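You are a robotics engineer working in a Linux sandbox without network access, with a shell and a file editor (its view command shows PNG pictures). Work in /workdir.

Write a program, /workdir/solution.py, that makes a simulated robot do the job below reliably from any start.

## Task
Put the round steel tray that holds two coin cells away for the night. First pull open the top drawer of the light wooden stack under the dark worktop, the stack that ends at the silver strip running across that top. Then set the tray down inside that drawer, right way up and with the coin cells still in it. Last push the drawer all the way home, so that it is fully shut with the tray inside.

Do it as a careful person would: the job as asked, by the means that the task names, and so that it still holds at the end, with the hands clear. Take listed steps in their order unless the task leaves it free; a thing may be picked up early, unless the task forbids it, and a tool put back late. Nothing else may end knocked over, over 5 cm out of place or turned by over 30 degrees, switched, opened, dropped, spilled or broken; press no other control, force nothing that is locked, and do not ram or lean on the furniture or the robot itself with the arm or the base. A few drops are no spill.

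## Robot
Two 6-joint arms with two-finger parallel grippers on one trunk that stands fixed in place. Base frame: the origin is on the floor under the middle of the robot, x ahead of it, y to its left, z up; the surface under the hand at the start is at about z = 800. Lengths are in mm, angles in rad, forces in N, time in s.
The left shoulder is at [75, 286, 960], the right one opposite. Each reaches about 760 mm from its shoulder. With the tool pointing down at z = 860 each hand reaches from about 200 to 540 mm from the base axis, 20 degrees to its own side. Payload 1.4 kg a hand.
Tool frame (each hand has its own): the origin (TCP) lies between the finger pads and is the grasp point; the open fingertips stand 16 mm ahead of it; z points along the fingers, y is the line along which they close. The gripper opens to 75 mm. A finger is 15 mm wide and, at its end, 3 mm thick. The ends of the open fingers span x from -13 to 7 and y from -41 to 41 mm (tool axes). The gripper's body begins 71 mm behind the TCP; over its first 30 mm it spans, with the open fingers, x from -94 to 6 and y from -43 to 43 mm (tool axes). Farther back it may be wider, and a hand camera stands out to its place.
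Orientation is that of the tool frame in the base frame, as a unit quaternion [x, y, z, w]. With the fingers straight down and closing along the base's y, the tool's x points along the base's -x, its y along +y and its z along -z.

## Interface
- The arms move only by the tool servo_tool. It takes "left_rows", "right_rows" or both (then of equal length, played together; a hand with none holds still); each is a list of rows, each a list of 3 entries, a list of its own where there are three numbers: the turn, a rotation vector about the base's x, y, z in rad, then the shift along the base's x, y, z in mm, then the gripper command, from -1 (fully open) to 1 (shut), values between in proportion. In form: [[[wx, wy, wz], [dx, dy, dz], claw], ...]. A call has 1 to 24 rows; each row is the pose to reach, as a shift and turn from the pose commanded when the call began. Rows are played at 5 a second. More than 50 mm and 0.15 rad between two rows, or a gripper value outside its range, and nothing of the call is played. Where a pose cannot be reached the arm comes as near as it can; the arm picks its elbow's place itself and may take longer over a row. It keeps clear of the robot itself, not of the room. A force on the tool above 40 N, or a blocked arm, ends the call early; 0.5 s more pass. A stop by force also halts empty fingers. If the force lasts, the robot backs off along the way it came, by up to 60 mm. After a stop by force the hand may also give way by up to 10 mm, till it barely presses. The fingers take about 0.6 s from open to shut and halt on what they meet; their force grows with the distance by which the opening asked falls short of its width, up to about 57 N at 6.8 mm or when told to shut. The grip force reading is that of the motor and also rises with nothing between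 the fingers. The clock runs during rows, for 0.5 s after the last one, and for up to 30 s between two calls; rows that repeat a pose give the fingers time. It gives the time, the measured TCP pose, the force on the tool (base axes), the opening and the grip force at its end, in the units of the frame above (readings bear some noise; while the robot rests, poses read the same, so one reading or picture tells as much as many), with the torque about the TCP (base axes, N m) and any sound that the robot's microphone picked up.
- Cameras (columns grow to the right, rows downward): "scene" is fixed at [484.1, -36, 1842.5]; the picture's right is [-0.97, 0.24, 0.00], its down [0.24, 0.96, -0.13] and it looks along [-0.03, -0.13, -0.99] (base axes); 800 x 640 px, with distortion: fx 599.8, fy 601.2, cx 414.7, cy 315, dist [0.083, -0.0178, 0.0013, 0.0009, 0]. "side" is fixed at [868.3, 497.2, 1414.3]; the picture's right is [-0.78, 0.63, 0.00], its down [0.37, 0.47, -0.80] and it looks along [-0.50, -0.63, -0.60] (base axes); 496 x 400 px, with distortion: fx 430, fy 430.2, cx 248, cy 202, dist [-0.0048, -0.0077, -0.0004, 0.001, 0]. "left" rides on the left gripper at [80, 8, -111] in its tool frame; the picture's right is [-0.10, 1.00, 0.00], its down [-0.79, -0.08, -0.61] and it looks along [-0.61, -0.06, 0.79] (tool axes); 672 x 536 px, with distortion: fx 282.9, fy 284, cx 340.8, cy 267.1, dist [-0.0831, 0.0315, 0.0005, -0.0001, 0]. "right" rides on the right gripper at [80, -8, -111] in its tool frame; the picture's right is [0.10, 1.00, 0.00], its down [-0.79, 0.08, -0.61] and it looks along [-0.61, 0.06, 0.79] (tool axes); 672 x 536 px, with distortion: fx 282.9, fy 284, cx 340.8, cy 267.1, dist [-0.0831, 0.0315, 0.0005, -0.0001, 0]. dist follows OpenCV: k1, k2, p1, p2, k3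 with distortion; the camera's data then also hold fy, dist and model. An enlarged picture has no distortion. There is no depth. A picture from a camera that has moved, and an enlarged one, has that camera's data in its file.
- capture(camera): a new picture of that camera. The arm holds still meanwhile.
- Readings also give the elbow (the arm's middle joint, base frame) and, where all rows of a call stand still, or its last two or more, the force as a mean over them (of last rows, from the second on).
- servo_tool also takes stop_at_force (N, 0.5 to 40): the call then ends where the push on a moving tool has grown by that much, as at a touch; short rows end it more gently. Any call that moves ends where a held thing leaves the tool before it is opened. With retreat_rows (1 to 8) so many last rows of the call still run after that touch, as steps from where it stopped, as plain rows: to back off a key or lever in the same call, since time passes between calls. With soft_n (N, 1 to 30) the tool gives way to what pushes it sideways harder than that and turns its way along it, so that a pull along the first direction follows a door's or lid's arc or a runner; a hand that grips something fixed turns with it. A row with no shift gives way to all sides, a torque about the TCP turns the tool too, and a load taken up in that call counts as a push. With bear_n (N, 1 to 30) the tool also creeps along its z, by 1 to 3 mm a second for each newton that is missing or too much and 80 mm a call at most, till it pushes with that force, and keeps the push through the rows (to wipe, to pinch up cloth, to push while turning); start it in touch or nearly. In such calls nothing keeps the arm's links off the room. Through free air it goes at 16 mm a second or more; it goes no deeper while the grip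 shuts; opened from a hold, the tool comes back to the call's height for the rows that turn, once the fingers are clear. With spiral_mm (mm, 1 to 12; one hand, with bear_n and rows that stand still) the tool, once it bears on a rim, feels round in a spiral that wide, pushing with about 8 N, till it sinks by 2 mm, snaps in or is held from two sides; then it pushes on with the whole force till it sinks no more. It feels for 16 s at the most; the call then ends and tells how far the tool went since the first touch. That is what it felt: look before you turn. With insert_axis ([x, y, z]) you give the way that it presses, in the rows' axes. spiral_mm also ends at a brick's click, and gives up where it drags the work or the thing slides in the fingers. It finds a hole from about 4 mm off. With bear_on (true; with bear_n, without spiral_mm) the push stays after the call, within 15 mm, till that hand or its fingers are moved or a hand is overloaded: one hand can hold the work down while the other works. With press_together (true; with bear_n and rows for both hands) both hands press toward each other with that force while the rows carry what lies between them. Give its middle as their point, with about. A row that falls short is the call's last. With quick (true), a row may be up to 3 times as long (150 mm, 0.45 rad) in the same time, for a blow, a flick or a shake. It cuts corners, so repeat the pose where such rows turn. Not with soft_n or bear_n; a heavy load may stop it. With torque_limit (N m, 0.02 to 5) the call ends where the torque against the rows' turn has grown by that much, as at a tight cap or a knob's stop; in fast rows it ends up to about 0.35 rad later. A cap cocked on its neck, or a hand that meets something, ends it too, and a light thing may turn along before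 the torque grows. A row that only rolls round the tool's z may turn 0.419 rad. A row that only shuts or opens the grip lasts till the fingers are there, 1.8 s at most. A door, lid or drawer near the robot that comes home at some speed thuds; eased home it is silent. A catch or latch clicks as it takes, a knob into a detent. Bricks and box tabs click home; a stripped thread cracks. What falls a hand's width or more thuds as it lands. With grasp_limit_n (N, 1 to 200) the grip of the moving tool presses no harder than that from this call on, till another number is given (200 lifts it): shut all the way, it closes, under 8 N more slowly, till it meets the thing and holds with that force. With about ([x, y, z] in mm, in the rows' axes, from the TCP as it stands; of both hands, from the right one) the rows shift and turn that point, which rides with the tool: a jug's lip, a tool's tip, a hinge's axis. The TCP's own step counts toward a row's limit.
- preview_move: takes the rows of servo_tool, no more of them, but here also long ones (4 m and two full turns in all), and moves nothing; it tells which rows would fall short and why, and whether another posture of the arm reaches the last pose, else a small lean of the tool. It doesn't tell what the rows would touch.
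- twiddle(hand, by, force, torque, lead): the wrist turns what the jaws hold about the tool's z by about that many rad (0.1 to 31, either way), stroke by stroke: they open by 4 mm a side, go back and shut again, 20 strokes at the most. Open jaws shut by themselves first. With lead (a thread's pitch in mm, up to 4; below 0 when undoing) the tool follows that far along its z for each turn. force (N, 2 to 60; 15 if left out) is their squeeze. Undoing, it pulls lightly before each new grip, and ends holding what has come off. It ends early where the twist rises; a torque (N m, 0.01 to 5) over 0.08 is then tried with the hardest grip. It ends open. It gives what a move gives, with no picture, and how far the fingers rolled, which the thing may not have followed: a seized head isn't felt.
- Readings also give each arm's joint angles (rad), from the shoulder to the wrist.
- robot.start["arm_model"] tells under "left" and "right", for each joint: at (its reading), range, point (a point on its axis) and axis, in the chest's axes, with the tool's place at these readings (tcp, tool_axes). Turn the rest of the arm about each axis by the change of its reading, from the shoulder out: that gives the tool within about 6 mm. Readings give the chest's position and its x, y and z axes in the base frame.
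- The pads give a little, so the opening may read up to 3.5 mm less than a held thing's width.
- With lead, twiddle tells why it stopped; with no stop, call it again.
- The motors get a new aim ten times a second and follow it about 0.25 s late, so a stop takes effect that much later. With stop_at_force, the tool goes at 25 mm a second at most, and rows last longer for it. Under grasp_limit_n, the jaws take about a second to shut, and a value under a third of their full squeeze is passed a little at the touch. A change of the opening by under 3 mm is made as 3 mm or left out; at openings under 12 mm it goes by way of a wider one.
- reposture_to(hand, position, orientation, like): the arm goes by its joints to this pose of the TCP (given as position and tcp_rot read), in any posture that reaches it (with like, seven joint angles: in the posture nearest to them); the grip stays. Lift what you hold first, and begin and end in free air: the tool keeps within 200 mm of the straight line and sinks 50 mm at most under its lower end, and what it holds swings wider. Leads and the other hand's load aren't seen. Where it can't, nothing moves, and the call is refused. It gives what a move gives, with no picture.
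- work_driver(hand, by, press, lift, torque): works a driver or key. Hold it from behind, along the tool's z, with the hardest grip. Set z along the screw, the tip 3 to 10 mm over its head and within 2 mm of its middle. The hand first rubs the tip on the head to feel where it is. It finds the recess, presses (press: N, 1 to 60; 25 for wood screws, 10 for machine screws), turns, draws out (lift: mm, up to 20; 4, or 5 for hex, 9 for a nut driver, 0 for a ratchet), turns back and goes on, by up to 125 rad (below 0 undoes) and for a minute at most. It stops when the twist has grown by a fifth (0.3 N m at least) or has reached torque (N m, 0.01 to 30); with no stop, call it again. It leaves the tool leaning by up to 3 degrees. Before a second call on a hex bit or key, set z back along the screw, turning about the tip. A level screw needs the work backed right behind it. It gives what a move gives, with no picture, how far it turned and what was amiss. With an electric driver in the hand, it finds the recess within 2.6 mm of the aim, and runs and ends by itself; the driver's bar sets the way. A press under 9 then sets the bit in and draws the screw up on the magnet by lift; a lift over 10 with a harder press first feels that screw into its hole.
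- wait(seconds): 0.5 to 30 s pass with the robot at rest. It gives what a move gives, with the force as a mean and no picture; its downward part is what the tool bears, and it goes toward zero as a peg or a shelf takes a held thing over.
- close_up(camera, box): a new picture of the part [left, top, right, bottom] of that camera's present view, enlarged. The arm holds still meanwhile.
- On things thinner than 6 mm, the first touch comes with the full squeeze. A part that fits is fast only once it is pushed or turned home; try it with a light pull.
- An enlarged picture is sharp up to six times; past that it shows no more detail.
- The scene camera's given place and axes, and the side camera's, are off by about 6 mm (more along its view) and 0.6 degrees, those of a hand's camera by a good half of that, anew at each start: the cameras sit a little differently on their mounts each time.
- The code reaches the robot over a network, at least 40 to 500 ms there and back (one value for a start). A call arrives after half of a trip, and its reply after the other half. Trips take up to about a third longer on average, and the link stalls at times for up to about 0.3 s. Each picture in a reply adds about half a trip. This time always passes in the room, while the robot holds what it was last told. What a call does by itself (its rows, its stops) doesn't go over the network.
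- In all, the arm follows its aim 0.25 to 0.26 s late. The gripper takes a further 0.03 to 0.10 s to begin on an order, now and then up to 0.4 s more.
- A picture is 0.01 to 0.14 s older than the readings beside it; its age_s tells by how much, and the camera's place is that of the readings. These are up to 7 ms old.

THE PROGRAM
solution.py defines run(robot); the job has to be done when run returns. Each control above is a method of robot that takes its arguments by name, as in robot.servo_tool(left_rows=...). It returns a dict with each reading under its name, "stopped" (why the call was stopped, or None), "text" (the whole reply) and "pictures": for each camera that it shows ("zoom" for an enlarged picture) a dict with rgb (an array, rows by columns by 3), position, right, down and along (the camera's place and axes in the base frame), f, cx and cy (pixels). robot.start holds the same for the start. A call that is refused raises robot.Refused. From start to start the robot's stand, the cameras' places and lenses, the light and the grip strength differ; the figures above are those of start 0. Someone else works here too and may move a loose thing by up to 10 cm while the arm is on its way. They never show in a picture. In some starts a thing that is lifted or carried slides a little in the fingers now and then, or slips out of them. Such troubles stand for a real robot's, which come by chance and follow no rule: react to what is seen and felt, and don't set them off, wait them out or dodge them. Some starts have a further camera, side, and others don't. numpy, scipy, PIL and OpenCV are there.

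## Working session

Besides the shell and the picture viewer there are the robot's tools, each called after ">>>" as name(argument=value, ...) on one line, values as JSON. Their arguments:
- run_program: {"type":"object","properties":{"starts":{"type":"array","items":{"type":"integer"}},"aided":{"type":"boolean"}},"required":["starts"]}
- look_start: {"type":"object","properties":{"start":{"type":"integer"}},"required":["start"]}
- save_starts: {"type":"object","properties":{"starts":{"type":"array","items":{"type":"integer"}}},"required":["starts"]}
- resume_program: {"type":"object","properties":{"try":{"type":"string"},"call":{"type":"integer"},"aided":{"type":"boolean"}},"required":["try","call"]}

Start 0 reads:
time_s: 0.0
left_position: [261.9, 74.4, 1024.2]
left_tcp_rot: [0.002, 1.0, 0.004, 0.0]
left_contact_force: [-0.2, -1.2, -0.9]
left_wrist_torque: [-0.01, -0.03, 0.01]
left_finger_gap: 74.9
left_grasp_force: 0.1
left_joint angles: [0.745, 0.26, 0.0, 1.353, 1.534, 1.576, 0.742]
left_elbow: [125.1, 239.9, 1215.1]
right_position: [235.6, -492.5, 984.6]
right_tcp_rot: [0.002, 1.0, -0.008, -0.001]
right_contact_force: [-0.6, 0.4, -0.4]
right_wrist_torque: [-0.01, -0.04, 0.05]
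right_finger_gap: 74.9
right_grasp_force: 0.1
right_joint angles: [-0.714, 0.068, 0.0, 1.738, 1.328, 1.583, -0.71]
right_elbow: [89.0, -324.9, 1223.0]
chest position: [0.0, 0.1, 959.9]
chest axes: [[1.0, 0.0002, 0.0], [-0.0002, 1.0, 0.0], [0.0, 0.0, 1.0]]
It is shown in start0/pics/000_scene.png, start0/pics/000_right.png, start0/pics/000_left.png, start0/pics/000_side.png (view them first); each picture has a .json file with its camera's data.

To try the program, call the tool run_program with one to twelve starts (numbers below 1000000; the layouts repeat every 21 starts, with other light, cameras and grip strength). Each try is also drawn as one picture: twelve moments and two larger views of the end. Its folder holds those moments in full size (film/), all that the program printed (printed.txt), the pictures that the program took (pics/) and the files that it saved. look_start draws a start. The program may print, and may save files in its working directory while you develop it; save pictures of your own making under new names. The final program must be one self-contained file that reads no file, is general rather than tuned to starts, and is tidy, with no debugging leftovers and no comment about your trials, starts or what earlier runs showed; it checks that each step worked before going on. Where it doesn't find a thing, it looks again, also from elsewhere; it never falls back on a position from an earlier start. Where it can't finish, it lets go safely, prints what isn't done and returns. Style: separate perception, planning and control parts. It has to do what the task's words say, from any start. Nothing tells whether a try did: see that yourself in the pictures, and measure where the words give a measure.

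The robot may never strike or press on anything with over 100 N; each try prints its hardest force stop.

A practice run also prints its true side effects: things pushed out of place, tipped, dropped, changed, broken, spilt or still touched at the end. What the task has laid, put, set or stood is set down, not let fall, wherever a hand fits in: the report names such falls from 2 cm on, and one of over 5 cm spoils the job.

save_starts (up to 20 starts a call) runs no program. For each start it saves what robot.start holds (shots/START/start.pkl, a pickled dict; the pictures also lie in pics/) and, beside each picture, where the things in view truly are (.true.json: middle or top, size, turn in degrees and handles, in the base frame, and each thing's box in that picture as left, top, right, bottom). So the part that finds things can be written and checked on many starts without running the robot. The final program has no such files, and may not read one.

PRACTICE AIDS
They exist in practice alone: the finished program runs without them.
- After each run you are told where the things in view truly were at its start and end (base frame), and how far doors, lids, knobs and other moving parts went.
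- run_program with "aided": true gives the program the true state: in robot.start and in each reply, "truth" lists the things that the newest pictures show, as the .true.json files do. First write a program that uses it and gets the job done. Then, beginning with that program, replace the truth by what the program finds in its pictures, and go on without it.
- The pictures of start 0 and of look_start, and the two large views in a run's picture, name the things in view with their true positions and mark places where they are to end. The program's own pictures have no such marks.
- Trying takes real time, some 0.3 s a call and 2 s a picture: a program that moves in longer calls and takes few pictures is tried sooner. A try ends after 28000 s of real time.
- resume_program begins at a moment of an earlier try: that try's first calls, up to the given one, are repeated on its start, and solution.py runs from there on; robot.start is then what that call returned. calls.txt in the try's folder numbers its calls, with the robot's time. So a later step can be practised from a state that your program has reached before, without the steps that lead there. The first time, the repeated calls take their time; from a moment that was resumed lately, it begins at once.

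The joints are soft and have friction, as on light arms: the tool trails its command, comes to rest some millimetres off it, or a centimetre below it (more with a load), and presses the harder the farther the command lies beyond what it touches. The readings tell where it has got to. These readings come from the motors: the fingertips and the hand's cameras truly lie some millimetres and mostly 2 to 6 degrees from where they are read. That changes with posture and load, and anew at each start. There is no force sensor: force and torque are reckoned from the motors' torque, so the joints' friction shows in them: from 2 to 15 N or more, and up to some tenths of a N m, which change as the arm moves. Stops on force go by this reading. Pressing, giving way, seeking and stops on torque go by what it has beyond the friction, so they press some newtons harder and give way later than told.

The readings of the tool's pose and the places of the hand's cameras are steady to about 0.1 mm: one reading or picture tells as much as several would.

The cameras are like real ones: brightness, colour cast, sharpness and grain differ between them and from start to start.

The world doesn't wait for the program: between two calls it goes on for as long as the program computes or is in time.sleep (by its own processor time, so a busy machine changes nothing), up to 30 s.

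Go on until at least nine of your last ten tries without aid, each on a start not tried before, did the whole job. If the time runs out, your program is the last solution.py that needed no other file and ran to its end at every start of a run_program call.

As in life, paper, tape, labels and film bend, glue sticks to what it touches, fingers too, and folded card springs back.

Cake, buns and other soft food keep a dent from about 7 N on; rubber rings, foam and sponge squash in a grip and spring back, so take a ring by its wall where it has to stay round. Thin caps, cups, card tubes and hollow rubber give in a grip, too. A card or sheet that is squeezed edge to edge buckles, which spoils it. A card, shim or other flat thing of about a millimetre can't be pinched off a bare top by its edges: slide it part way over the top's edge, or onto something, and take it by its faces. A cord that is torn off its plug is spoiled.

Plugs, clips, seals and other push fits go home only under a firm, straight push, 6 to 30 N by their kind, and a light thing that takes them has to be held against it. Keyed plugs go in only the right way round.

```bash
cd /workdir; ls -laR . | head -50; cat start0/pics/*.json; nproc; free -g; python3 -c "import cv2, scipy, numpy; print(cv2.__version__, scipy.__version__, numpy.__version__)"
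```

```text
.:
total 16
drwxr-xr-x  4 agent agent 4096 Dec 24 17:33 .
drwxr-xr-x 22 root  root  4096 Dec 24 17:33 ..
drwxr-xr-x  2 agent agent 4096 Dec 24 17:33 pics
drwxr-xr-x  3 agent agent 4096 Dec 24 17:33 start0

./pics:
total 8
drwxr-xr-x 2 agent agent 4096 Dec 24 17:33 .
drwxr-xr-x 4 agent agent 4096 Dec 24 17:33 ..

./start0:
total 12
drwxr-xr-x 3 agent agent 4096 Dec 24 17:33 .
drwxr-xr-x 4 agent agent 4096 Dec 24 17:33 ..
drwxr-xr-x 2 agent agent 4096 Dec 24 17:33 pics

./start0/pics:
total 2060
drwxr-xr-x 2 agent agent   4096 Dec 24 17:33 .
drwxr-xr-x 3 agent agent   4096 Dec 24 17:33 ..
-rw-r--r-- 1 agent agent    271 Jan  1  1970 000_left.json
-rw-r--r-- 1 agent agent 514512 Jan  1  1970 000_left.png
-rw-r--r-- 1 agent agent    277 Jan  1  1970 000_right.json
-rw-r--r-- 1 agent agent 530666 Jan  1  1970 000_right.png
-rw-r--r-- 1 agent agent    273 Jan  1  1970 000_scene.json
-rw-r--r-- 1 agent agent 704347 Jan  1  1970 000_scene.png
-rw-r--r-- 1 agent agent    275 Jan  1  1970 000_side.json
-rw-r--r-- 1 agent agent 328795 Jan  1  1970 000_side.png
{"position": [181.4, 83.3, 1135.5], "right": [0.1, 0.9949, 0.0064], "down": [0.7872, -0.083, 0.6111], "along": [0.6086, -0.0561, -0.7915], "f": 282.9, "cx": 340.8, "cy": 267.1, "fy": 284.0, "dist": [-0.0831, 0.0315, 0.0005, -0.0001, 0], "model": "radial", "age_s": 0.103}{"position": [156.1, -497.5, 1095.9], "right": [-0.0947, 0.9954, -0.0165], "down": [0.7883, 0.0851, 0.6094], "along": [0.6079, 0.0447, -0.7928], "f": 282.9, "cx": 340.8, "cy": 267.1, "fy": 284.0, "dist": [-0.0831, 0.0315, 0.0005, -0.0001, 0], "model": "radial", "age_s": 0.086}{"position": [484.1, -36.0, 1842.5], "right": [-0.9701, 0.2427, 0.0], "down": [0.2406, 0.9619, -0.1297], "along": [-0.0315, -0.1259, -0.9915], "f": 599.8, "cx": 414.7, "cy":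 315.0, "fy": 601.2, "dist": [0.083, -0.0178, 0.0013, 0.0009, 0], "model": "radial", "age_s": 0.083}{"position": [868.3, 497.2, 1414.3], "right": [-0.7797, 0.6262, 0.0], "down": [0.3742, 0.4659, -0.8018], "along": [-0.5021, -0.6251, -0.5976], "f": 430.0, "cx": 248.0, "cy": 202.0, "fy": 430.2, "dist": [-0.0048, -0.0077, -0.0004, 0.001, 0], "model": "radial", "age_s": 0.078}2
               total        used        free      shared  buff/cache   available
Mem:               3           0           3           0           0           3
Swap:              0           0           0
4.12.0 1.16.1 2.3.5
```

View /workdir/start0/pics/000_scene.png

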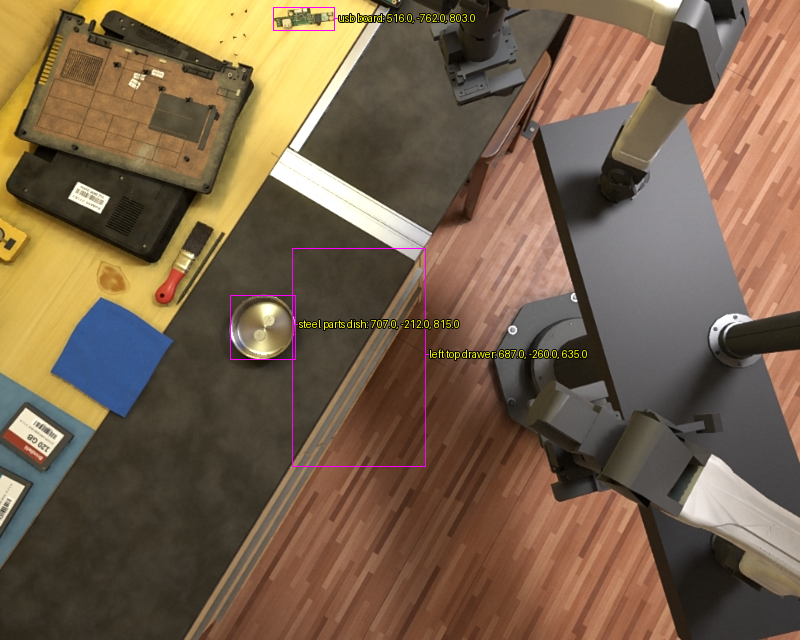

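View /workdir/start0/pics/000_side.png

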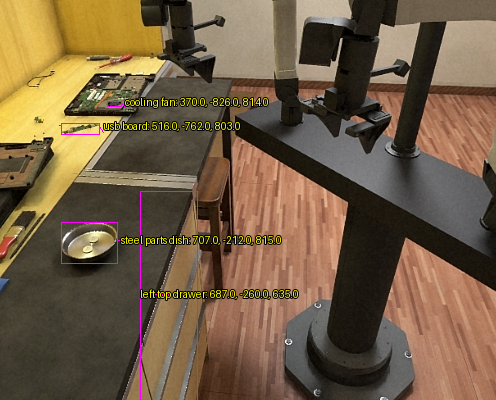

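View /workdir/start0/pics/000_left.png

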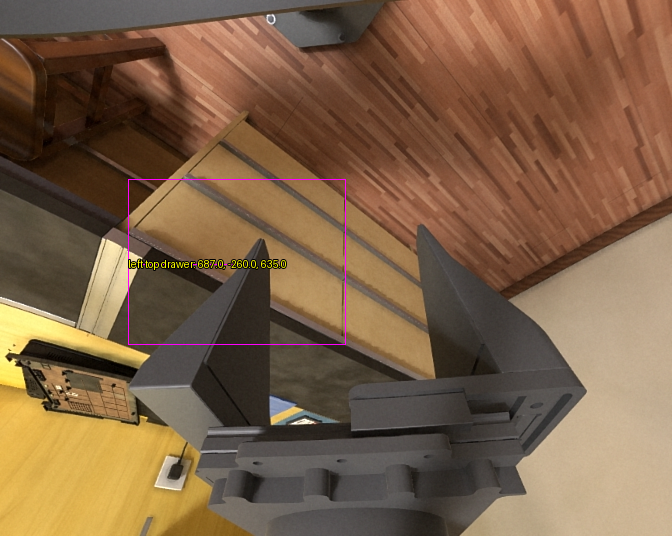

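View /workdir/start0/pics/000_right.png

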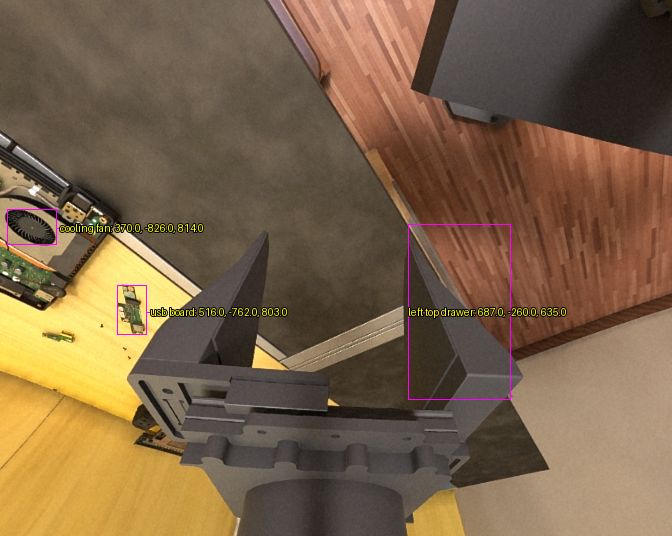

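>>> save_starts(starts=[0,1,2,3,4,5,6,7,8,9,10,11,12,13,14,15,16,17,18,19])

```text
shots/0: start.pkl, pics/000_scene.true.json, pics/000_right.true.json, pics/000_left.true.json, pics/000_side.true.json
shots/1: start.pkl, pics/000_scene.true.json, pics/000_right.true.json, pics/000_left.true.json, pics/000_side.true.json
shots/2: start.pkl, pics/000_scene.true.json, pics/000_right.true.json, pics/000_left.true.json, pics/000_side.true.json
shots/3: start.pkl, pics/000_scene.true.json, pics/000_right.true.json, pics/000_left.true.json, pics/000_side.true.json
shots/4: start.pkl, pics/000_scene.true.json, pics/000_right.true.json, pics/000_left.true.json, pics/000_side.true.json
shots/5: start.pkl, pics/000_scene.true.json, pics/000_right.true.json, pics/000_left.true.json, pics/000_side.true.json
shots/6: start.pkl, pics/000_scene.true.json, pics/000_right.true.json, pics/000_left.true.json, pics/000_side.true.json
shots/7: start.pkl, pics/000_scene.true.json, pics/000_right.true.json, pics/000_left.true.json, pics/000_side.true.json
shots/8: start.pkl, pics/000_scene.true.json, pics/000_right.true.json, pics/000_left.true.json, pics/000_side.true.json
shots/9: start.pkl, pics/000_scene.true.json, pics/000_right.true.json, pics/000_left.true.json, pics/000_side.true.json
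shots/10: start.pkl, pics/000_scene.true.json, pics/000_right.true.json, pics/000_left.true.json, pics/000_side.true.json
shots/11: start.pkl, pics/000_scene.true.json, pics/000_right.true.json, pics/000_left.true.json, pics/000_side.true.json
shots/12: start.pkl, pics/000_scene.true.json, pics/000_right.true.json, pics/000_left.true.json, pics/000_side.true.json
shots/13: start.pkl, pics/000_scene.true.json, pics/000_right.true.json, pics/000_left.true.json, pics/000_side.true.json
shots/14: start.pkl, pics/000_scene.true.json, pics/000_right.true.json, pics/000_left.true.json, pics/000_side.true.json
shots/15: start.pkl, pics/000_scene.true.json, pics/000_right.true.json, pics/000_left.true.json, pics/000_side.true.json
shots/16: start.pkl, pics/000_scene.true.json, pics/000_right.true.json, pics/000_left.true.json, pics/000_side.true.json
shots/17: start.pkl, pics/000_scene.true.json, pics/000_right.true.json, pics/000_left.true.json, pics/000_side.true.json
shots/18: start.pkl, pics/000_scene.true.json, pics/000_right.true.json, pics/000_left.true.json, pics/000_side.true.json
shots/19: start.pkl, pics/000_scene.true.json, pics/000_right.true.json, pics/000_left.true.json, pics/000_side.true.json
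```

```bash
cd /workdir; ls shots/0 shots/0/pics shots/1/pics; cat shots/0/pics/*.true.json; python3 -c "
import pickle, pprint
s=pickle.load(open('shots/0/start.pkl','rb'))
for k,v in s.items():
    if k=='pictures':
        for c,p in v.items(): print(c,{a:(b if a!='rgb' else b.shape) for a,b in p.items()})
    else: print(k, ':', v)
"
```

```text
shots/0:
pics
start.pkl

shots/0/pics:
000_left.json
000_left.png
000_left.true.json
000_right.json
000_right.png
000_right.true.json
000_scene.json
000_scene.png
000_scene.true.json
000_side.json
000_side.png
000_side.true.json

shots/1/pics:
000_left.json
000_left.png
000_left.true.json
000_right.json
000_right.png
000_right.true.json
000_scene.json
000_scene.png
000_scene.true.json
000_side.json
000_side.png
000_side.true.json
{"time_s": 0.0, "things": [{"name": "left top drawer", "centre": [687.0, -260.0, 635.0], "handles": [[561.0, -135.0, 759.0]], "moves": "slides", "axis": [-0.71, 0.71, 0.0], "now": 0.0, "shut_open": [0.0, 360.0], "box": [128, 179, 345, 344]}, {"name": "steel parts dish", "centre": [707.0, -212.0, 815.0], "size": [110.0, 107.0, 30.0], "yaw": -135.0, "tilt": 0, "foot_top_z": [800.0, 830.0]}, {"name": "cooling fan", "centre": [370.0, -826.0, 814.0], "moves": "turns", "axis": [0.0, 0.0, 1.0], "pivot": [370.0, -826.0, 814.0], "now": -0.0, "shut_open": [0.0, 360.0]}, {"name": "usb board", "centre": [516.0, -762.0, 803.0], "size": [34.0, 110.0, 6.0], "yaw": 84.0, "tilt": 0, "foot_top_z": [800.0, 806.0]}]}{"time_s": 0.0, "things": [{"name": "left top drawer", "centre": [687.0, -260.0, 635.0], "handles": [[561.0, -135.0, 759.0]], "moves": "slides", "axis": [-0.71, 0.71, 0.0], "now": 0.0, "shut_open": [0.0, 360.0], "box": [408, 224, 510, 399]}, {"name": "steel parts dish", "centre": [707.0, -212.0, 815.0], "size":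 [110.0, 107.0, 30.0], "yaw": -135.0, "tilt": 0, "foot_top_z": [800.0, 830.0]}, {"name": "cooling fan", "centre": [370.0, -826.0, 814.0], "moves": "turns", "axis": [0.0, 0.0, 1.0], "pivot": [370.0, -826.0, 814.0], "now": -0.0, "shut_open": [0.0, 360.0], "box": [7, 209, 56, 244]}, {"name": "usb board", "centre": [516.0, -762.0, 803.0], "size": [34.0, 110.0, 6.0], "yaw": 84.0, "tilt": 0, "foot_top_z": [800.0, 806.0], "box": [117, 285, 146, 334]}]}{"time_s": 0.0, "things": [{"name": "left top drawer", "centre": [687.0, -260.0, 635.0], "handles": [[561.0, -135.0, 759.0]], "moves": "slides", "axis": [-0.71, 0.71, 0.0], "now": 0.0, "shut_open": [0.0, 360.0], "box": [292, 248, 425, 466]}, {"name": "steel parts dish", "centre": [707.0, -212.0, 815.0], "size": [110.0, 107.0, 30.0], "yaw": -135.0, "tilt": 0, "foot_top_z": [800.0, 830.0], "box": [230, 295, 295, 359]}, {"name": "cooling fan", "centre": [370.0, -826.0, 814.0], "moves": "turns", "axis": [0.0, 0.0, 1.0], "pivot": [370.0, -826.0, 814.0], "now": -0.0, "shut_open": [0.0, 360.0]}, {"name": "usb board", "centre": [516.0, -762.0, 803.0], "size": [34.0, 110.0, 6.0], "yaw": 84.0, "tilt": 0, "foot_top_z": [800.0, 806.0], "box": [273, 7, 334, 30]}]}{"time_s": 0.0, "things": [{"name": "left top drawer", "centre": [687.0, -260.0, 635.0], "handles": [[561.0, -135.0, 759.0]], "moves": "slides", "axis": [-0.71, 0.71, 0.0], "now": 0.0, "shut_open": [0.0, 360.0], "box": [140, 191, 197, 402]}, {"name": "steel parts dish", "centre": [707.0, -212.0, 815.0], "size": [110.0, 107.0, 30.0], "yaw": -135.0, "tilt": 0, "foot_top_z": [800.0, 830.0], "box": [61, 222, 117, 263]}, {"name": "cooling fan", "centre": [370.0, -826.0, 814.0], "moves": "turns", "axis": [0.0, 0.0, 1.0], "pivot": [370.0, -826.0, 814.0], "now": -0.0, "shut_open": [0.0, 360.0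], "box": [107, 101, 121, 106]}, {"name": "usb board", "centre": [516.0, -762.0, 803.0], "size": [34.0, 110.0, 6.0], "yaw": 84.0, "tilt": 0, "foot_top_z": [800.0, 806.0], "box": [61, 123, 99, 134]}]}stopped : None
text : time_s: 0.0
left_position: [261.9, 74.4, 1024.2]
left_tcp_rot: [0.002, 1.0, 0.004, 0.0]
left_contact_force: [-0.2, -1.2, -0.9]
left_wrist_torque: [-0.01, -0.03, 0.01]
left_finger_gap: 74.9
left_grasp_force: 0.1
left_joint angles: [0.745, 0.26, 0.0, 1.353, 1.534, 1.576, 0.742]
left_elbow: [125.1, 239.9, 1215.1]
right_position: [235.6, -492.5, 984.6]
right_tcp_rot: [0.002, 1.0, -0.008, -0.001]
right_contact_force: [-0.6, 0.4, -0.4]
right_wrist_torque: [-0.01, -0.04, 0.05]
right_finger_gap: 74.9
right_grasp_force: 0.1
right_joint angles: [-0.714, 0.068, 0.0, 1.738, 1.328, 1.583, -0.71]
right_elbow: [89.0, -324.9, 1223.0]
chest position: [0.0, 0.1, 959.9]
chest axes: [[1.0, 0.0002, 0.0], [-0.0002, 1.0, 0.0], [0.0, 0.0, 1.0]]
time_s : 0.0
left_position : [261.9, 74.4, 1024.2]
left_tcp_rot : [0.002, 1.0, 0.004, 0.0]
left_contact_force : [-0.2, -1.2, -0.9]
left_wrist_torque : [-0.01, -0.03, 0.01]
left_finger_gap : 74.9
left_grasp_force : 0.1
left_joint angles : [0.745, 0.26, 0.0, 1.353, 1.534, 1.576, 0.742]
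left_elbow : [125.1, 239.9, 1215.1]
right_position : [235.6, -492.5, 984.6]
right_tcp_rot : [0.002, 1.0, -0.008, -0.001]
right_contact_force : [-0.6, 0.4, -0.4]
right_wrist_torque : [-0.01, -0.04, 0.05]
right_finger_gap : 74.9
right_grasp_force : 0.1
right_joint angles : [-0.714, 0.068, 0.0, 1.738, 1.328, 1.583, -0.71]
right_elbow : [89.0, -324.9, 1223.0]
chest position : [0.0, 0.1, 959.9]
chest axes : [[1.0, 0.0002, 0.0], [-0.0002, 1.0, 0.0], [0.0, 0.0, 1.0]]
scene {'position': array([ 484.1,  -36. , 1842.5]), 'right': array([-0.9701,  0.2427,  0.    ]), 'down': array([ 0.2406,  0.9619, -0.1297]), 'along': array([-0.0315, -0.1259, -0.9915]), 'f': 599.8, 'cx': 414.7, 'cy': 315.0, 'fy': 601.2, 'dist': array([ 0.083 , -0.0178,  0.0013,  0.0009,  0.    ]), 'model': 'radial', 'age_s': 0.083, 'rgb': (640, 800, 3)}
right {'position': array([ 156.1, -497.5, 1095.9]), 'right': array([-0.0947,  0.9954, -0.0165]), 'down': array([0.7883, 0.0851, 0.6094]), 'along': array([ 0.6079,  0.0447, -0.7928]), 'f': 282.9, 'cx': 340.8, 'cy': 267.1, 'fy': 284.0, 'dist': array([-0.0831,  0.0315,  0.0005, -0.0001,  0.    ]), 'model': 'radial', 'age_s': 0.086, 'rgb': (536, 672, 3)}
left {'position': array([ 181.4,   83.3, 1135.5]), 'right': array([0.1   , 0.9949, 0.0064]), 'down': array([ 0.7872, -0.083 ,  0.6111]), 'along': array([ 0.6086, -0.0561, -0.7915]), 'f': 282.9, 'cx': 340.8, 'cy': 267.1, 'fy': 284.0, 'dist': array([-0.0831,  0.0315,  0.0005, -0.0001,  0.    ]), 'model': 'radial', 'age_s': 0.103, 'rgb': (536, 672, 3)}
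side {'position': array([ 868.3,  497.2, 1414.3]), 'right': array([-0.7797,  0.6262,  0.    ]), 'down': array([ 0.3742,  0.4659, -0.8018]), 'along': array([-0.5021, -0.6251, -0.5976]), 'f': 430.0, 'cx': 248.0, 'cy': 202.0, 'fy': 430.2, 'dist': array([-0.0048, -0.0077, -0.0004,  0.001 ,  0.    ]), 'model': 'radial', 'age_s': 0.078, 'rgb': (400, 496, 3)}
arm_model : {'left': {'at': [0.74526, 0.2604, 0.0, 1.35298, 1.53397, 1.57638, 0.74229], 'range': [[-2.58309, 3.01942], [-1.53589, 2.05949], [0.0, 0.0], [0.03491, 3.05433], [-1.53589, 1.53589], [0.03491, 3.10669], [-2.05949, 2.05949]], 'point': [[60.0, 300.0, -40.9], [74.7, 286.4, 0.0], [74.7, 286.4, 0.0], [124.6, 240.3, 255.1], [306.4, 72.6, 304.6], [335.2, 46.1, 230.4], [306.1, 73.2, 195.3]], 'axis': [[0.0, 0.0, -1.0], [0.6781, 0.7349, 0.0], [0.0, 0.0, 0.0], [0.6781, 0.7349, 0.0], [0.6781, 0.7349, 0.0], [0.7349, -0.6781, -0.0057], [0.0004, -0.0079, 1.0]], 'slides': [False, False, False, False, False, False, False], 'tcp': [262.1, 74.3, 64.3], 'tool_axes': [[-1.0, 0.0029, 0.0005], [0.0029, 1.0, 0.0079], [-0.0004, 0.0079, -1.0]]}, 'right': {'at': [-0.71314, 0.06754, 0.0, 1.738, 1.3275, 1.58354, -0.71017], 'range': [[-2.58309, 3.01942], [-1.53589, 2.05949], [0.0, 0.0], [0.03491, 3.05433], [-1.53589, 1.53589], [0.03491, 3.10669], [-2.05949, 2.05949]], 'point': [[60.0, -300.0, -40.9], [75.1, -313.1, 0.0], [75.1, -313.1, 0.0], [88.6, -324.7, 263.4], [279.4, -489.7, 264.8], [309.7, -516.0, 191.1], [279.8, -490.7, 155.5]], 'axis': [[0.0, 0.0, 1.0], [0.6543, 0.7563, 0.0], [0.0, 0.0, 0.0], [0.6543, 0.7563, 0.0], [0.6543, 0.7563, 0.0], [-0.7563, 0.6542, -0.0086], [-0.0018, -0.0152, -0.9999]], 'slides': [False, False, False, False, False, False, False], 'tcp': [235.5, -492.6, 24.6], 'tool_axes': [[-1.0, 0.003, 0.0018], [0.003, 0.9999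, -0.0152], [-0.0018, -0.0152, -0.9999]]}}
```

>>> save_starts(starts=[20,21,22,23,24,25,26,27,28,29,30,31,32,33,34,35,36,37,38,39])

```text
shots/20: start.pkl, pics/000_scene.true.json, pics/000_right.true.json, pics/000_left.true.json, pics/000_side.true.json
shots/21: start.pkl, pics/000_scene.true.json, pics/000_right.true.json, pics/000_left.true.json, pics/000_side.true.json
shots/22: start.pkl, pics/000_scene.true.json, pics/000_right.true.json, pics/000_left.true.json, pics/000_side.true.json
shots/23: start.pkl, pics/000_scene.true.json, pics/000_right.true.json, pics/000_left.true.json, pics/000_side.true.json
shots/24: start.pkl, pics/000_scene.true.json, pics/000_right.true.json, pics/000_left.true.json, pics/000_side.true.json
shots/25: start.pkl, pics/000_scene.true.json, pics/000_right.true.json, pics/000_left.true.json, pics/000_side.true.json
shots/26: start.pkl, pics/000_scene.true.json, pics/000_right.true.json, pics/000_left.true.json, pics/000_side.true.json
shots/27: start.pkl, pics/000_scene.true.json, pics/000_right.true.json, pics/000_left.true.json, pics/000_side.true.json
shots/28: start.pkl, pics/000_scene.true.json, pics/000_right.true.json, pics/000_left.true.json, pics/000_side.true.json
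shots/29: start.pkl, pics/000_scene.true.json, pics/000_right.true.json, pics/000_left.true.json, pics/000_side.true.json
shots/30: start.pkl, pics/000_scene.true.json, pics/000_right.true.json, pics/000_left.true.json, pics/000_side.true.json
shots/31: start.pkl, pics/000_scene.true.json, pics/000_right.true.json, pics/000_left.true.json, pics/000_side.true.json
shots/32: start.pkl, pics/000_scene.true.json, pics/000_right.true.json, pics/000_left.true.json, pics/000_side.true.json
shots/33: start.pkl, pics/000_scene.true.json, pics/000_right.true.json, pics/000_left.true.json, pics/000_side.true.json
shots/34: start.pkl, pics/000_scene.true.json, pics/000_right.true.json, pics/000_left.true.json, pics/000_side.true.json
shots/35: start.pkl, pics/000_scene.true.json, pics/000_right.true.json, pics/000_left.true.json, pics/000_side.true.json
shots/36: start.pkl, pics/000_scene.true.json, pics/000_right.true.json, pics/000_left.true.json, pics/000_side.true.json
shots/37: start.pkl, pics/000_scene.true.json, pics/000_right.true.json, pics/000_left.true.json, pics/000_side.true.json
shots/38: start.pkl, pics/000_scene.true.json, pics/000_right.true.json, pics/000_left.true.json, pics/000_side.true.json
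shots/39: start.pkl, pics/000_scene.true.json, pics/000_right.true.json, pics/000_left.true.json, pics/000_side.true.json
```

```bash
cd /workdir; python3 -c "
import pickle, json, numpy as np
for i in range(40):
    s=pickle.load(open(f'shots/{i}/start.pkl','rb'))
    t=json.load(open(f'shots/{i}/pics/000_scene.true.json'))['things']
    d={x['name']:x for x in t}
    dr=[x for x in t if 'drawer' in x['name']]
    di=d.get('steel parts dish')
    print(i,[ (x['name'],x['centre'],x['handles'],x['axis'],x['now'],x['shut_open']) for x in dr], di and (di['centre'],di['size'],di['yaw']), list(s['pictures']), s['left_position'], s['right_position'], s['pictures']['scene']['position'], s['pictures']['scene']['rgb'].shape, round(s['pictures']['scene']['f']))
print(set(x['name'] for i in range(40) for x in json.load(open(f'shots/{i}/pics/000_scene.true.json'))['things']))
"
python3 -c "
import cv2, numpy as np
for k in range(2):
    ims=[cv2.resize(cv2.imread(f'/workdir/shots/{i}/pics/000_scene.png'),(500,400)) for i in range(k*12,k*12+12)]
    cv2.imwrite(f'/tmp/m{k}.png',np.vstack([np.hstack(ims[r*4:r*4+4]) for r in range(3)]))
"
```

```text
0 [('left top drawer', [687.0, -260.0, 635.0], [[561.0, -135.0, 759.0]], [-0.71, 0.71, 0.0], 0.0, [0.0, 360.0])] ([707.0, -212.0, 815.0], [110.0, 107.0, 30.0], -135.0) ['scene', 'right', 'left', 'side'] [261.9, 74.4, 1024.2] [235.6, -492.5, 984.6] [ 484.1  -36.  1842.5] (640, 800, 3) 600
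1 [('left top drawer', [720.0, 156.0, 635.0], [[595.0, 31.0, 759.0]], [-0.71, -0.71, 0.0], 0.0, [0.0, 360.0]), ('far left top drawer', [390.0, 486.0, 635.0], [[265.0, 360.0, 759.0]], [-0.71, -0.71, 0.0], 0.0, [0.0, 360.0])] ([672.0, 177.0, 815.0], [110.0, 107.0, 30.0], -45.0) ['scene', 'right', 'left', 'side'] [264.4, 462.1, 985.0] [291.9, -162.2, 986.8] [  44.7   40.3 1880.7] (640, 800, 3) 651
2 [('left top drawer', [651.0, -225.0, 635.0], [[526.0, -100.0, 759.0]], [-0.71, 0.71, 0.0], 0.0, [0.0, 360.0])] ([672.0, -177.0, 815.0], [110.0, 107.0, 30.0], -135.0) ['scene', 'right', 'left', 'side'] [265.2, 59.6, 1016.1] [246.9, -481.6, 983.7] [  39.8 -215.  2159.7] (640, 800, 3) 864
3 [('left top drawer', [687.0, -260.0, 635.0], [[561.0, -135.0, 759.0]], [-0.71, 0.71, 0.0], 0.0, [0.0, 360.0])] ([707.0, -212.0, 815.0], [110.0, 107.0, 30.0], -135.0) ['scene', 'right', 'left', 'side'] [267.7, 51.6, 986.9] [314.5, -236.1, 1016.7] [ 522.8  141.4 1843.2] (640, 800, 3) 864
4 [('left top drawer', [720.0, 156.0, 635.0], [[595.0, 31.0, 759.0]], [-0.71, -0.71, 0.0], 0.0, [0.0, 360.0]), ('far left top drawer', [390.0, 486.0, 635.0], [[265.0, 360.0, 759.0]], [-0.71, -0.71, 0.0], 0.0, [0.0, 360.0])] ([672.0, 177.0, 815.0], [110.0, 107.0, 30.0], -45.0) ['scene', 'right', 'left', 'side'] [265.2, 462.0, 985.7] [307.4, -126.8, 986.4] [ 233.8  494.9 1870.9] (640, 800, 3) 864
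5 [('left top drawer', [651.0, -225.0, 635.0], [[526.0, -100.0, 759.0]], [-0.71, 0.71, 0.0], 0.0, [0.0, 360.0])] ([672.0, -177.0, 815.0], [110.0, 107.0, 30.0], -135.0) ['scene', 'right', 'left', 'side'] [310.8, 121.8, 986.4] [327.2, -219.2, 986.6] [ 471.2 -195.3 1871.2] (640, 800, 3) 791
6 [('left top drawer', [687.0, -260.0, 635.0], [[561.0, -135.0, 759.0]], [-0.71, 0.71, 0.0], 0.0, [0.0, 360.0])] ([707.0, -212.0, 815.0], [110.0, 107.0, 30.0], -135.0) ['scene', 'right', 'left', 'side'] [270.7, 44.2, 987.0] [312.7, -240.2, 986.0] [ 683.2  366.8 2123.5] (640, 800, 3) 864
7 [('left top drawer', [720.0, 156.0, 635.0], [[595.0, 31.0, 759.0]], [-0.71, -0.71, 0.0], 0.0, [0.0, 360.0]), ('far left top drawer', [391.0, 485.0, 635.0], [[266.0, 360.0, 759.0]], [-0.71, -0.71, 0.0], 0.0, [0.0, 360.0])] ([672.0, 177.0, 815.0], [110.0, 107.0, 30.0], -45.0) ['scene', 'right', 'left', 'side'] [265.5, 463.5, 984.6] [312.8, -117.5, 987.1] [ 655.3   25.4 1931.9] (640, 800, 3) 864
8 [('left top drawer', [651.0, -225.0, 635.0], [[526.0, -100.0, 759.0]], [-0.71, 0.71, 0.0], 0.0, [0.0, 360.0])] ([672.0, -177.0, 815.0], [110.0, 107.0, 30.0], -135.0) ['scene', 'right', 'left', 'side'] [267.2, 60.4, 986.8] [246.9, -481.6, 984.4] [ 163.9 -250.4 1827.5] (640, 800, 3) 764
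9 [('left top drawer', [687.0, -260.0, 635.0], [[561.0, -135.0, 759.0]], [-0.71, 0.71, 0.0], 0.0, [0.0, 360.0])] ([707.0, -212.0, 815.0], [110.0, 107.0, 30.0], -135.0) ['scene', 'right', 'left', 'side'] [263.4, 76.1, 986.5] [335.7, -205.7, 986.7] [ 543.1  245.7 1819.2] (640, 800, 3) 741
10 [('left top drawer', [720.0, 156.0, 635.0], [[595.0, 31.0, 759.0]], [-0.71, -0.71, 0.0], 0.0, [0.0, 360.0]), ('far left top drawer', [390.0, 486.0, 635.0], [[265.0, 360.0, 759.0]], [-0.71, -0.71, 0.0], 0.0, [0.0, 360.0])] ([672.0, 177.0, 815.0], [110.0, 107.0, 30.0], -45.0) ['scene', 'right', 'left', 'side'] [265.1, 462.0, 984.2] [291.7, -162.0, 985.9] [ 235.5  410.2 1901.9] (640, 800, 3) 864
11 [('left top drawer', [651.0, -225.0, 635.0], [[526.0, -100.0, 759.0]], [-0.71, 0.71, 0.0], 0.0, [0.0, 360.0])] ([672.0, -177.0, 815.0], [110.0, 107.0, 30.0], -135.0) ['scene', 'right', 'left', 'side'] [253.5, 99.7, 1019.2] [246.4, -480.8, 985.2] [  77.9 -146.6 1807.1] (640, 800, 3) 864
12 [('left top drawer', [720.0, 156.0, 635.0], [[595.0, 31.0, 759.0]], [-0.71, -0.71, 0.0], 0.0, [0.0, 360.0]), ('far left top drawer', [391.0, 485.0, 635.0], [[266.0, 360.0, 759.0]], [-0.71, -0.71, 0.0], 0.0, [0.0, 360.0])] ([672.0, 177.0, 815.0], [110.0, 107.0, 30.0], -45.0) ['scene', 'right', 'left', 'side'] [264.5, 461.2, 986.2] [301.7, -150.3, 1023.4] [  80.9   -8.2 1886.3] (640, 800, 3) 624
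13 [('left top drawer', [651.0, -225.0, 635.0], [[526.0, -100.0, 759.0]], [-0.71, 0.71, 0.0], 0.0, [0.0, 360.0])] ([672.0, -177.0, 815.0], [110.0, 107.0, 30.0], -135.0) ['scene', 'right', 'left', 'side'] [265.2, 68.8, 986.6] [329.9, -215.7, 986.2] [ -35.2  -72.  2129.2] (640, 800, 3) 864
14 [('left top drawer', [720.0, 156.0, 635.0], [[595.0, 31.0, 759.0]], [-0.71, -0.71, 0.0], 0.0, [0.0, 360.0]), ('far left top drawer', [390.0, 486.0, 635.0], [[265.0, 360.0, 759.0]], [-0.71, -0.71, 0.0], 0.0, [0.0, 360.0])] ([672.0, 177.0, 815.0], [110.0, 107.0, 30.0], -45.0) ['scene', 'right', 'left', 'side'] [263.1, 460.0, 1008.2] [296.6, -150.6, 986.3] [ 600.6  375.4 1913.3] (640, 800, 3) 864
15 [('left top drawer', [651.0, -225.0, 635.0], [[526.0, -100.0, 759.0]], [-0.71, 0.71, 0.0], 0.0, [0.0, 360.0])] ([672.0, -177.0, 815.0], [110.0, 107.0, 30.0], -135.0) ['scene', 'right', 'left', 'side'] [307.2, 133.1, 986.4] [246.9, -482.7, 1027.4] [  10.9 -295.  1774.2] (640, 800, 3) 813
16 [('left top drawer', [720.0, 156.0, 635.0], [[595.0, 31.0, 759.0]], [-0.71, -0.71, 0.0], 0.0, [0.0, 360.0])] ([672.0, 177.0, 815.0], [110.0, 107.0, 30.0], -45.0) ['scene', 'right', 'left', 'side'] [299.1, 146.1, 1015.4] [300.3, -142.0, 1028.5] [ 782.1 -150.5 1847.9] (640, 800, 3) 864
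17 [('left top drawer', [651.0, -225.0, 635.0], [[526.0, -100.0, 759.0]], [-0.71, 0.71, 0.0], 0.0, [0.0, 360.0])] ([672.0, -177.0, 815.0], [110.0, 107.0, 30.0], -135.0) ['scene', 'right', 'left', 'side'] [261.3, 76.0, 986.8] [246.7, -481.5, 985.4] [  72.    61.1 1777.3] (640, 800, 3) 466
18 [('left top drawer', [651.0, -225.0, 635.0], [[526.0, -100.0, 759.0]], [-0.71, 0.71, 0.0], 0.0, [0.0, 360.0])] ([672.0, -177.0, 815.0], [110.0, 107.0, 30.0], -135.0) ['scene', 'right', 'left', 'side'] [256.5, 98.6, 1020.8] [275.6, -187.2, 1034.3] [ 452.9  165.2 1844.2] (640, 800, 3) 864
19 [('left top drawer', [651.0, -225.0, 635.0], [[526.0, -100.0, 759.0]], [-0.71, 0.71, 0.0], 0.0, [0.0, 360.0])] ([672.0, -177.0, 815.0], [110.0, 107.0, 30.0], -135.0) ['scene', 'right', 'left', 'side'] [264.9, 71.8, 986.7] [246.4, -481.3, 1021.9] [ 109.9  -88.5 1813.6] (640, 800, 3) 503
20 [('left top drawer', [651.0, -225.0, 635.0], [[526.0, -100.0, 759.0]], [-0.71, 0.71, 0.0], 0.0, [0.0, 360.0])] ([672.0, -177.0, 815.0], [110.0, 107.0, 30.0], -135.0) ['scene', 'right', 'left', 'side'] [264.3, 64.0, 987.0] [247.2, -481.9, 985.1] [ 103.3   30.9 1794.3] (640, 800, 3) 438
21 [('left top drawer', [687.0, -260.0, 635.0], [[561.0, -135.0, 759.0]], [-0.71, 0.71, 0.0], 0.0, [0.0, 360.0])] ([707.0, -212.0, 815.0], [110.0, 107.0, 30.0], -135.0) ['scene', 'right', 'left', 'side'] [260.0, 76.2, 1008.9] [235.4, -492.0, 1022.8] [ 209.7 -335.8 1827.5] (640, 800, 3) 761
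22 [('left top drawer', [720.0, 156.0, 635.0], [[595.0, 31.0, 759.0]], [-0.71, -0.71, 0.0], 0.0, [0.0, 360.0]), ('far left top drawer', [390.0, 486.0, 635.0], [[265.0, 360.0, 759.0]], [-0.71, -0.71, 0.0], 0.0, [0.0, 360.0])] ([672.0, 177.0, 815.0], [110.0, 107.0, 30.0], -45.0) ['scene', 'right', 'left', 'side'] [263.6, 461.1, 984.6] [299.5, -146.1, 986.8] [ 490.7  284.4 1944.3] (640, 800, 3) 864
23 [('left top drawer', [651.0, -225.0, 635.0], [[526.0, -100.0, 759.0]], [-0.71, 0.71, 0.0], 0.0, [0.0, 360.0])] ([672.0, -177.0, 815.0], [110.0, 107.0, 30.0], -135.0) ['scene', 'right', 'left', 'side'] [267.2, 59.6, 986.6] [246.9, -482.1, 1029.8] [  63.8 -203.5 1801.7] (640, 800, 3) 826
24 [('left top drawer', [687.0, -260.0, 635.0], [[561.0, -135.0, 759.0]], [-0.71, 0.71, 0.0], 0.0, [0.0, 360.0])] ([707.0, -212.0, 815.0], [110.0, 107.0, 30.0], -135.0) ['scene', 'right', 'left', 'side'] [264.3, 64.0, 986.7] [234.8, -492.2, 985.9] [ 438.4  -85.4 1850.7] (640, 800, 3) 572
25 [('left top drawer', [720.0, 156.0, 635.0], [[595.0, 31.0, 759.0]], [-0.71, -0.71, 0.0], 0.0, [0.0, 360.0]), ('far left top drawer', [390.0, 486.0, 635.0], [[265.0, 360.0, 759.0]], [-0.71, -0.71, 0.0], 0.0, [0.0, 360.0])] ([672.0, 177.0, 815.0], [110.0, 107.0, 30.0], -45.0) ['scene', 'right', 'left', 'side'] [265.2, 462.6, 985.8] [296.1, -151.0, 986.5] [ 147.2  293.7 1902.8] (640, 800, 3) 864
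26 [('left top drawer', [651.0, -225.0, 635.0], [[526.0, -100.0, 759.0]], [-0.71, 0.71, 0.0], 0.0, [0.0, 360.0])] ([672.0, -177.0, 815.0], [110.0, 107.0, 30.0], -135.0) ['scene', 'right', 'left', 'side'] [262.7, 71.3, 986.6] [246.2, -480.6, 984.9] [ 420.1  146.3 2169.5] (640, 800, 3) 864
27 [('left top drawer', [687.0, -260.0, 635.0], [[561.0, -135.0, 759.0]], [-0.71, 0.71, 0.0], 0.0, [0.0, 360.0])] ([707.0, -212.0, 815.0], [110.0, 107.0, 30.0], -135.0) ['scene', 'right', 'left', 'side'] [260.4, 86.2, 1019.6] [231.5, -487.2, 1031.6] [  98.5 -224.  1806.2] (640, 800, 3) 829
28 [('left top drawer', [720.0, 156.0, 635.0], [[595.0, 31.0, 759.0]], [-0.71, -0.71, 0.0], 0.0, [0.0, 360.0]), ('far left top drawer', [390.0, 486.0, 635.0], [[265.0, 360.0, 759.0]], [-0.71, -0.71, 0.0], 0.0, [0.0, 360.0])] ([672.0, 177.0, 815.0], [110.0, 107.0, 30.0], -45.0) ['scene', 'right', 'left', 'side'] [263.3, 458.9, 1015.6] [293.4, -160.0, 986.5] [ 479.6  284.4 1946.6] (640, 800, 3) 864
29 [('left top drawer', [651.0, -225.0, 635.0], [[526.0, -100.0, 759.0]], [-0.71, 0.71, 0.0], 0.0, [0.0, 360.0])] ([672.0, -177.0, 815.0], [110.0, 107.0, 30.0], -135.0) ['scene', 'right', 'left', 'side'] [306.1, 130.5, 986.7] [246.9, -481.5, 984.6] [ 186.9  -81.6 1832.3] (640, 800, 3) 864
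30 [('left top drawer', [687.0, -260.0, 635.0], [[561.0, -135.0, 759.0]], [-0.71, 0.71, 0.0], 0.0, [0.0, 360.0])] ([707.0, -212.0, 815.0], [110.0, 107.0, 30.0], -135.0) ['scene', 'right', 'left', 'side'] [315.2, 115.3, 986.7] [319.0, -230.8, 1020.3] [ 360.2  -86.8 1867.7] (640, 800, 3) 800
31 [('left top drawer', [720.0, 156.0, 635.0], [[595.0, 31.0, 759.0]], [-0.71, -0.71, 0.0], 0.0, [0.0, 360.0]), ('far left top drawer', [390.0, 486.0, 635.0], [[265.0, 360.0, 759.0]], [-0.71, -0.71, 0.0], 0.0, [0.0, 360.0])] ([672.0, 177.0, 815.0], [110.0, 107.0, 30.0], -45.0) ['scene', 'right', 'left', 'side'] [263.2, 459.5, 1010.8] [302.6, -133.8, 986.0] [ 653.6   21.7 1931.1] (640, 800, 3) 864
32 [('left top drawer', [651.0, -225.0, 635.0], [[526.0, -100.0, 759.0]], [-0.71, 0.71, 0.0], 0.0, [0.0, 360.0])] ([672.0, -177.0, 815.0], [110.0, 107.0, 30.0], -135.0) ['scene', 'right', 'left', 'side'] [316.0, 103.5, 987.5] [246.8, -481.6, 1027.0] [ 300.4 -169.9 1852.6] (640, 800, 3) 729
33 [('left top drawer', [720.0, 156.0, 635.0], [[595.0, 31.0, 759.0]], [-0.71, -0.71, 0.0], 0.0, [0.0, 360.0]), ('far left top drawer', [390.0, 486.0, 635.0], [[265.0, 360.0, 759.0]], [-0.71, -0.71, 0.0], 0.0, [0.0, 360.0])] ([672.0, 177.0, 815.0], [110.0, 107.0, 30.0], -45.0) ['scene', 'right', 'left', 'side'] [266.1, 462.5, 985.6] [315.2, -110.2, 986.7] [ -58.8  364.7 2194.9] (640, 800, 3) 864
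34 [('left top drawer', [651.0, -225.0, 635.0], [[526.0, -100.0, 759.0]], [-0.71, 0.71, 0.0], 0.0, [0.0, 360.0])] ([672.0, -177.0, 815.0], [110.0, 107.0, 30.0], -135.0) ['scene', 'right', 'left', 'side'] [263.3, 65.9, 986.8] [244.2, -478.4, 1028.8] [  54.6 -138.  1798. ] (640, 800, 3) 864
35 [('left top drawer', [720.0, 156.0, 635.0], [[595.0, 31.0, 759.0]], [-0.71, -0.71, 0.0], 0.0, [0.0, 360.0]), ('far left top drawer', [390.0, 486.0, 635.0], [[265.0, 360.0, 759.0]], [-0.71, -0.71, 0.0], 0.0, [0.0, 360.0])] ([672.0, 177.0, 815.0], [110.0, 107.0, 30.0], -45.0) ['scene', 'right', 'left', 'side'] [262.8, 459.5, 1026.5] [295.1, -153.3, 986.3] [ 611.7  323.2 1922.7] (640, 800, 3) 864
36 [('left top drawer', [651.0, -225.0, 635.0], [[526.0, -100.0, 759.0]], [-0.71, 0.71, 0.0], 0.0, [0.0, 360.0])] ([672.0, -177.0, 815.0], [110.0, 107.0, 30.0], -135.0) ['scene', 'right', 'left', 'side'] [314.7, 112.4, 986.7] [246.4, -481.6, 984.0] [ 115.  -238.3 1816.1] (640, 800, 3) 787
37 [('left top drawer', [720.0, 156.0, 635.0], [[595.0, 31.0, 759.0]], [-0.71, -0.71, 0.0], 0.0, [0.0, 360.0]), ('far left top drawer', [391.0, 485.0, 635.0], [[266.0, 360.0, 759.0]], [-0.71, -0.71, 0.0], 0.0, [0.0, 360.0])] ([672.0, 177.0, 815.0], [110.0, 107.0, 30.0], -45.0) ['scene', 'right', 'left', 'side'] [265.3, 462.6, 984.4] [245.2, -116.6, 1026.8] [ 674.6  -88.8 1908.4] (640, 800, 3) 864
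38 [('left top drawer', [651.0, -225.0, 635.0], [[526.0, -100.0, 759.0]], [-0.71, 0.71, 0.0], 0.0, [0.0, 360.0])] ([672.0, -177.0, 815.0], [110.0, 107.0, 30.0], -135.0) ['scene', 'right', 'left', 'side'] [315.2, 105.5, 987.3] [246.7, -481.8, 1013.7] [ 312.7  -76.4 1849.9] (640, 800, 3) 624
39 [('left top drawer', [651.0, -225.0, 635.0], [[526.0, -100.0, 759.0]], [-0.71, 0.71, 0.0], 0.0, [0.0, 360.0])] ([672.0, -177.0, 815.0], [110.0, 107.0, 30.0], -135.0) ['scene', 'right', 'left', 'side'] [262.3, 81.9, 986.5] [337.7, -203.6, 986.7] [ 115.4  -31.7 1811.6] (640, 800, 3) 693
{'8 GB memory module', 'opened laptop', 'clock battery lead', 'laptop battery pack', 'usb board', 'used 120 GB drive', '480 GB drive', 'far left top drawer', 'clock battery', 'antistatic pad', 'steel parts dish', 'cooling fan', 'coin cell', 'left top drawer'}
```

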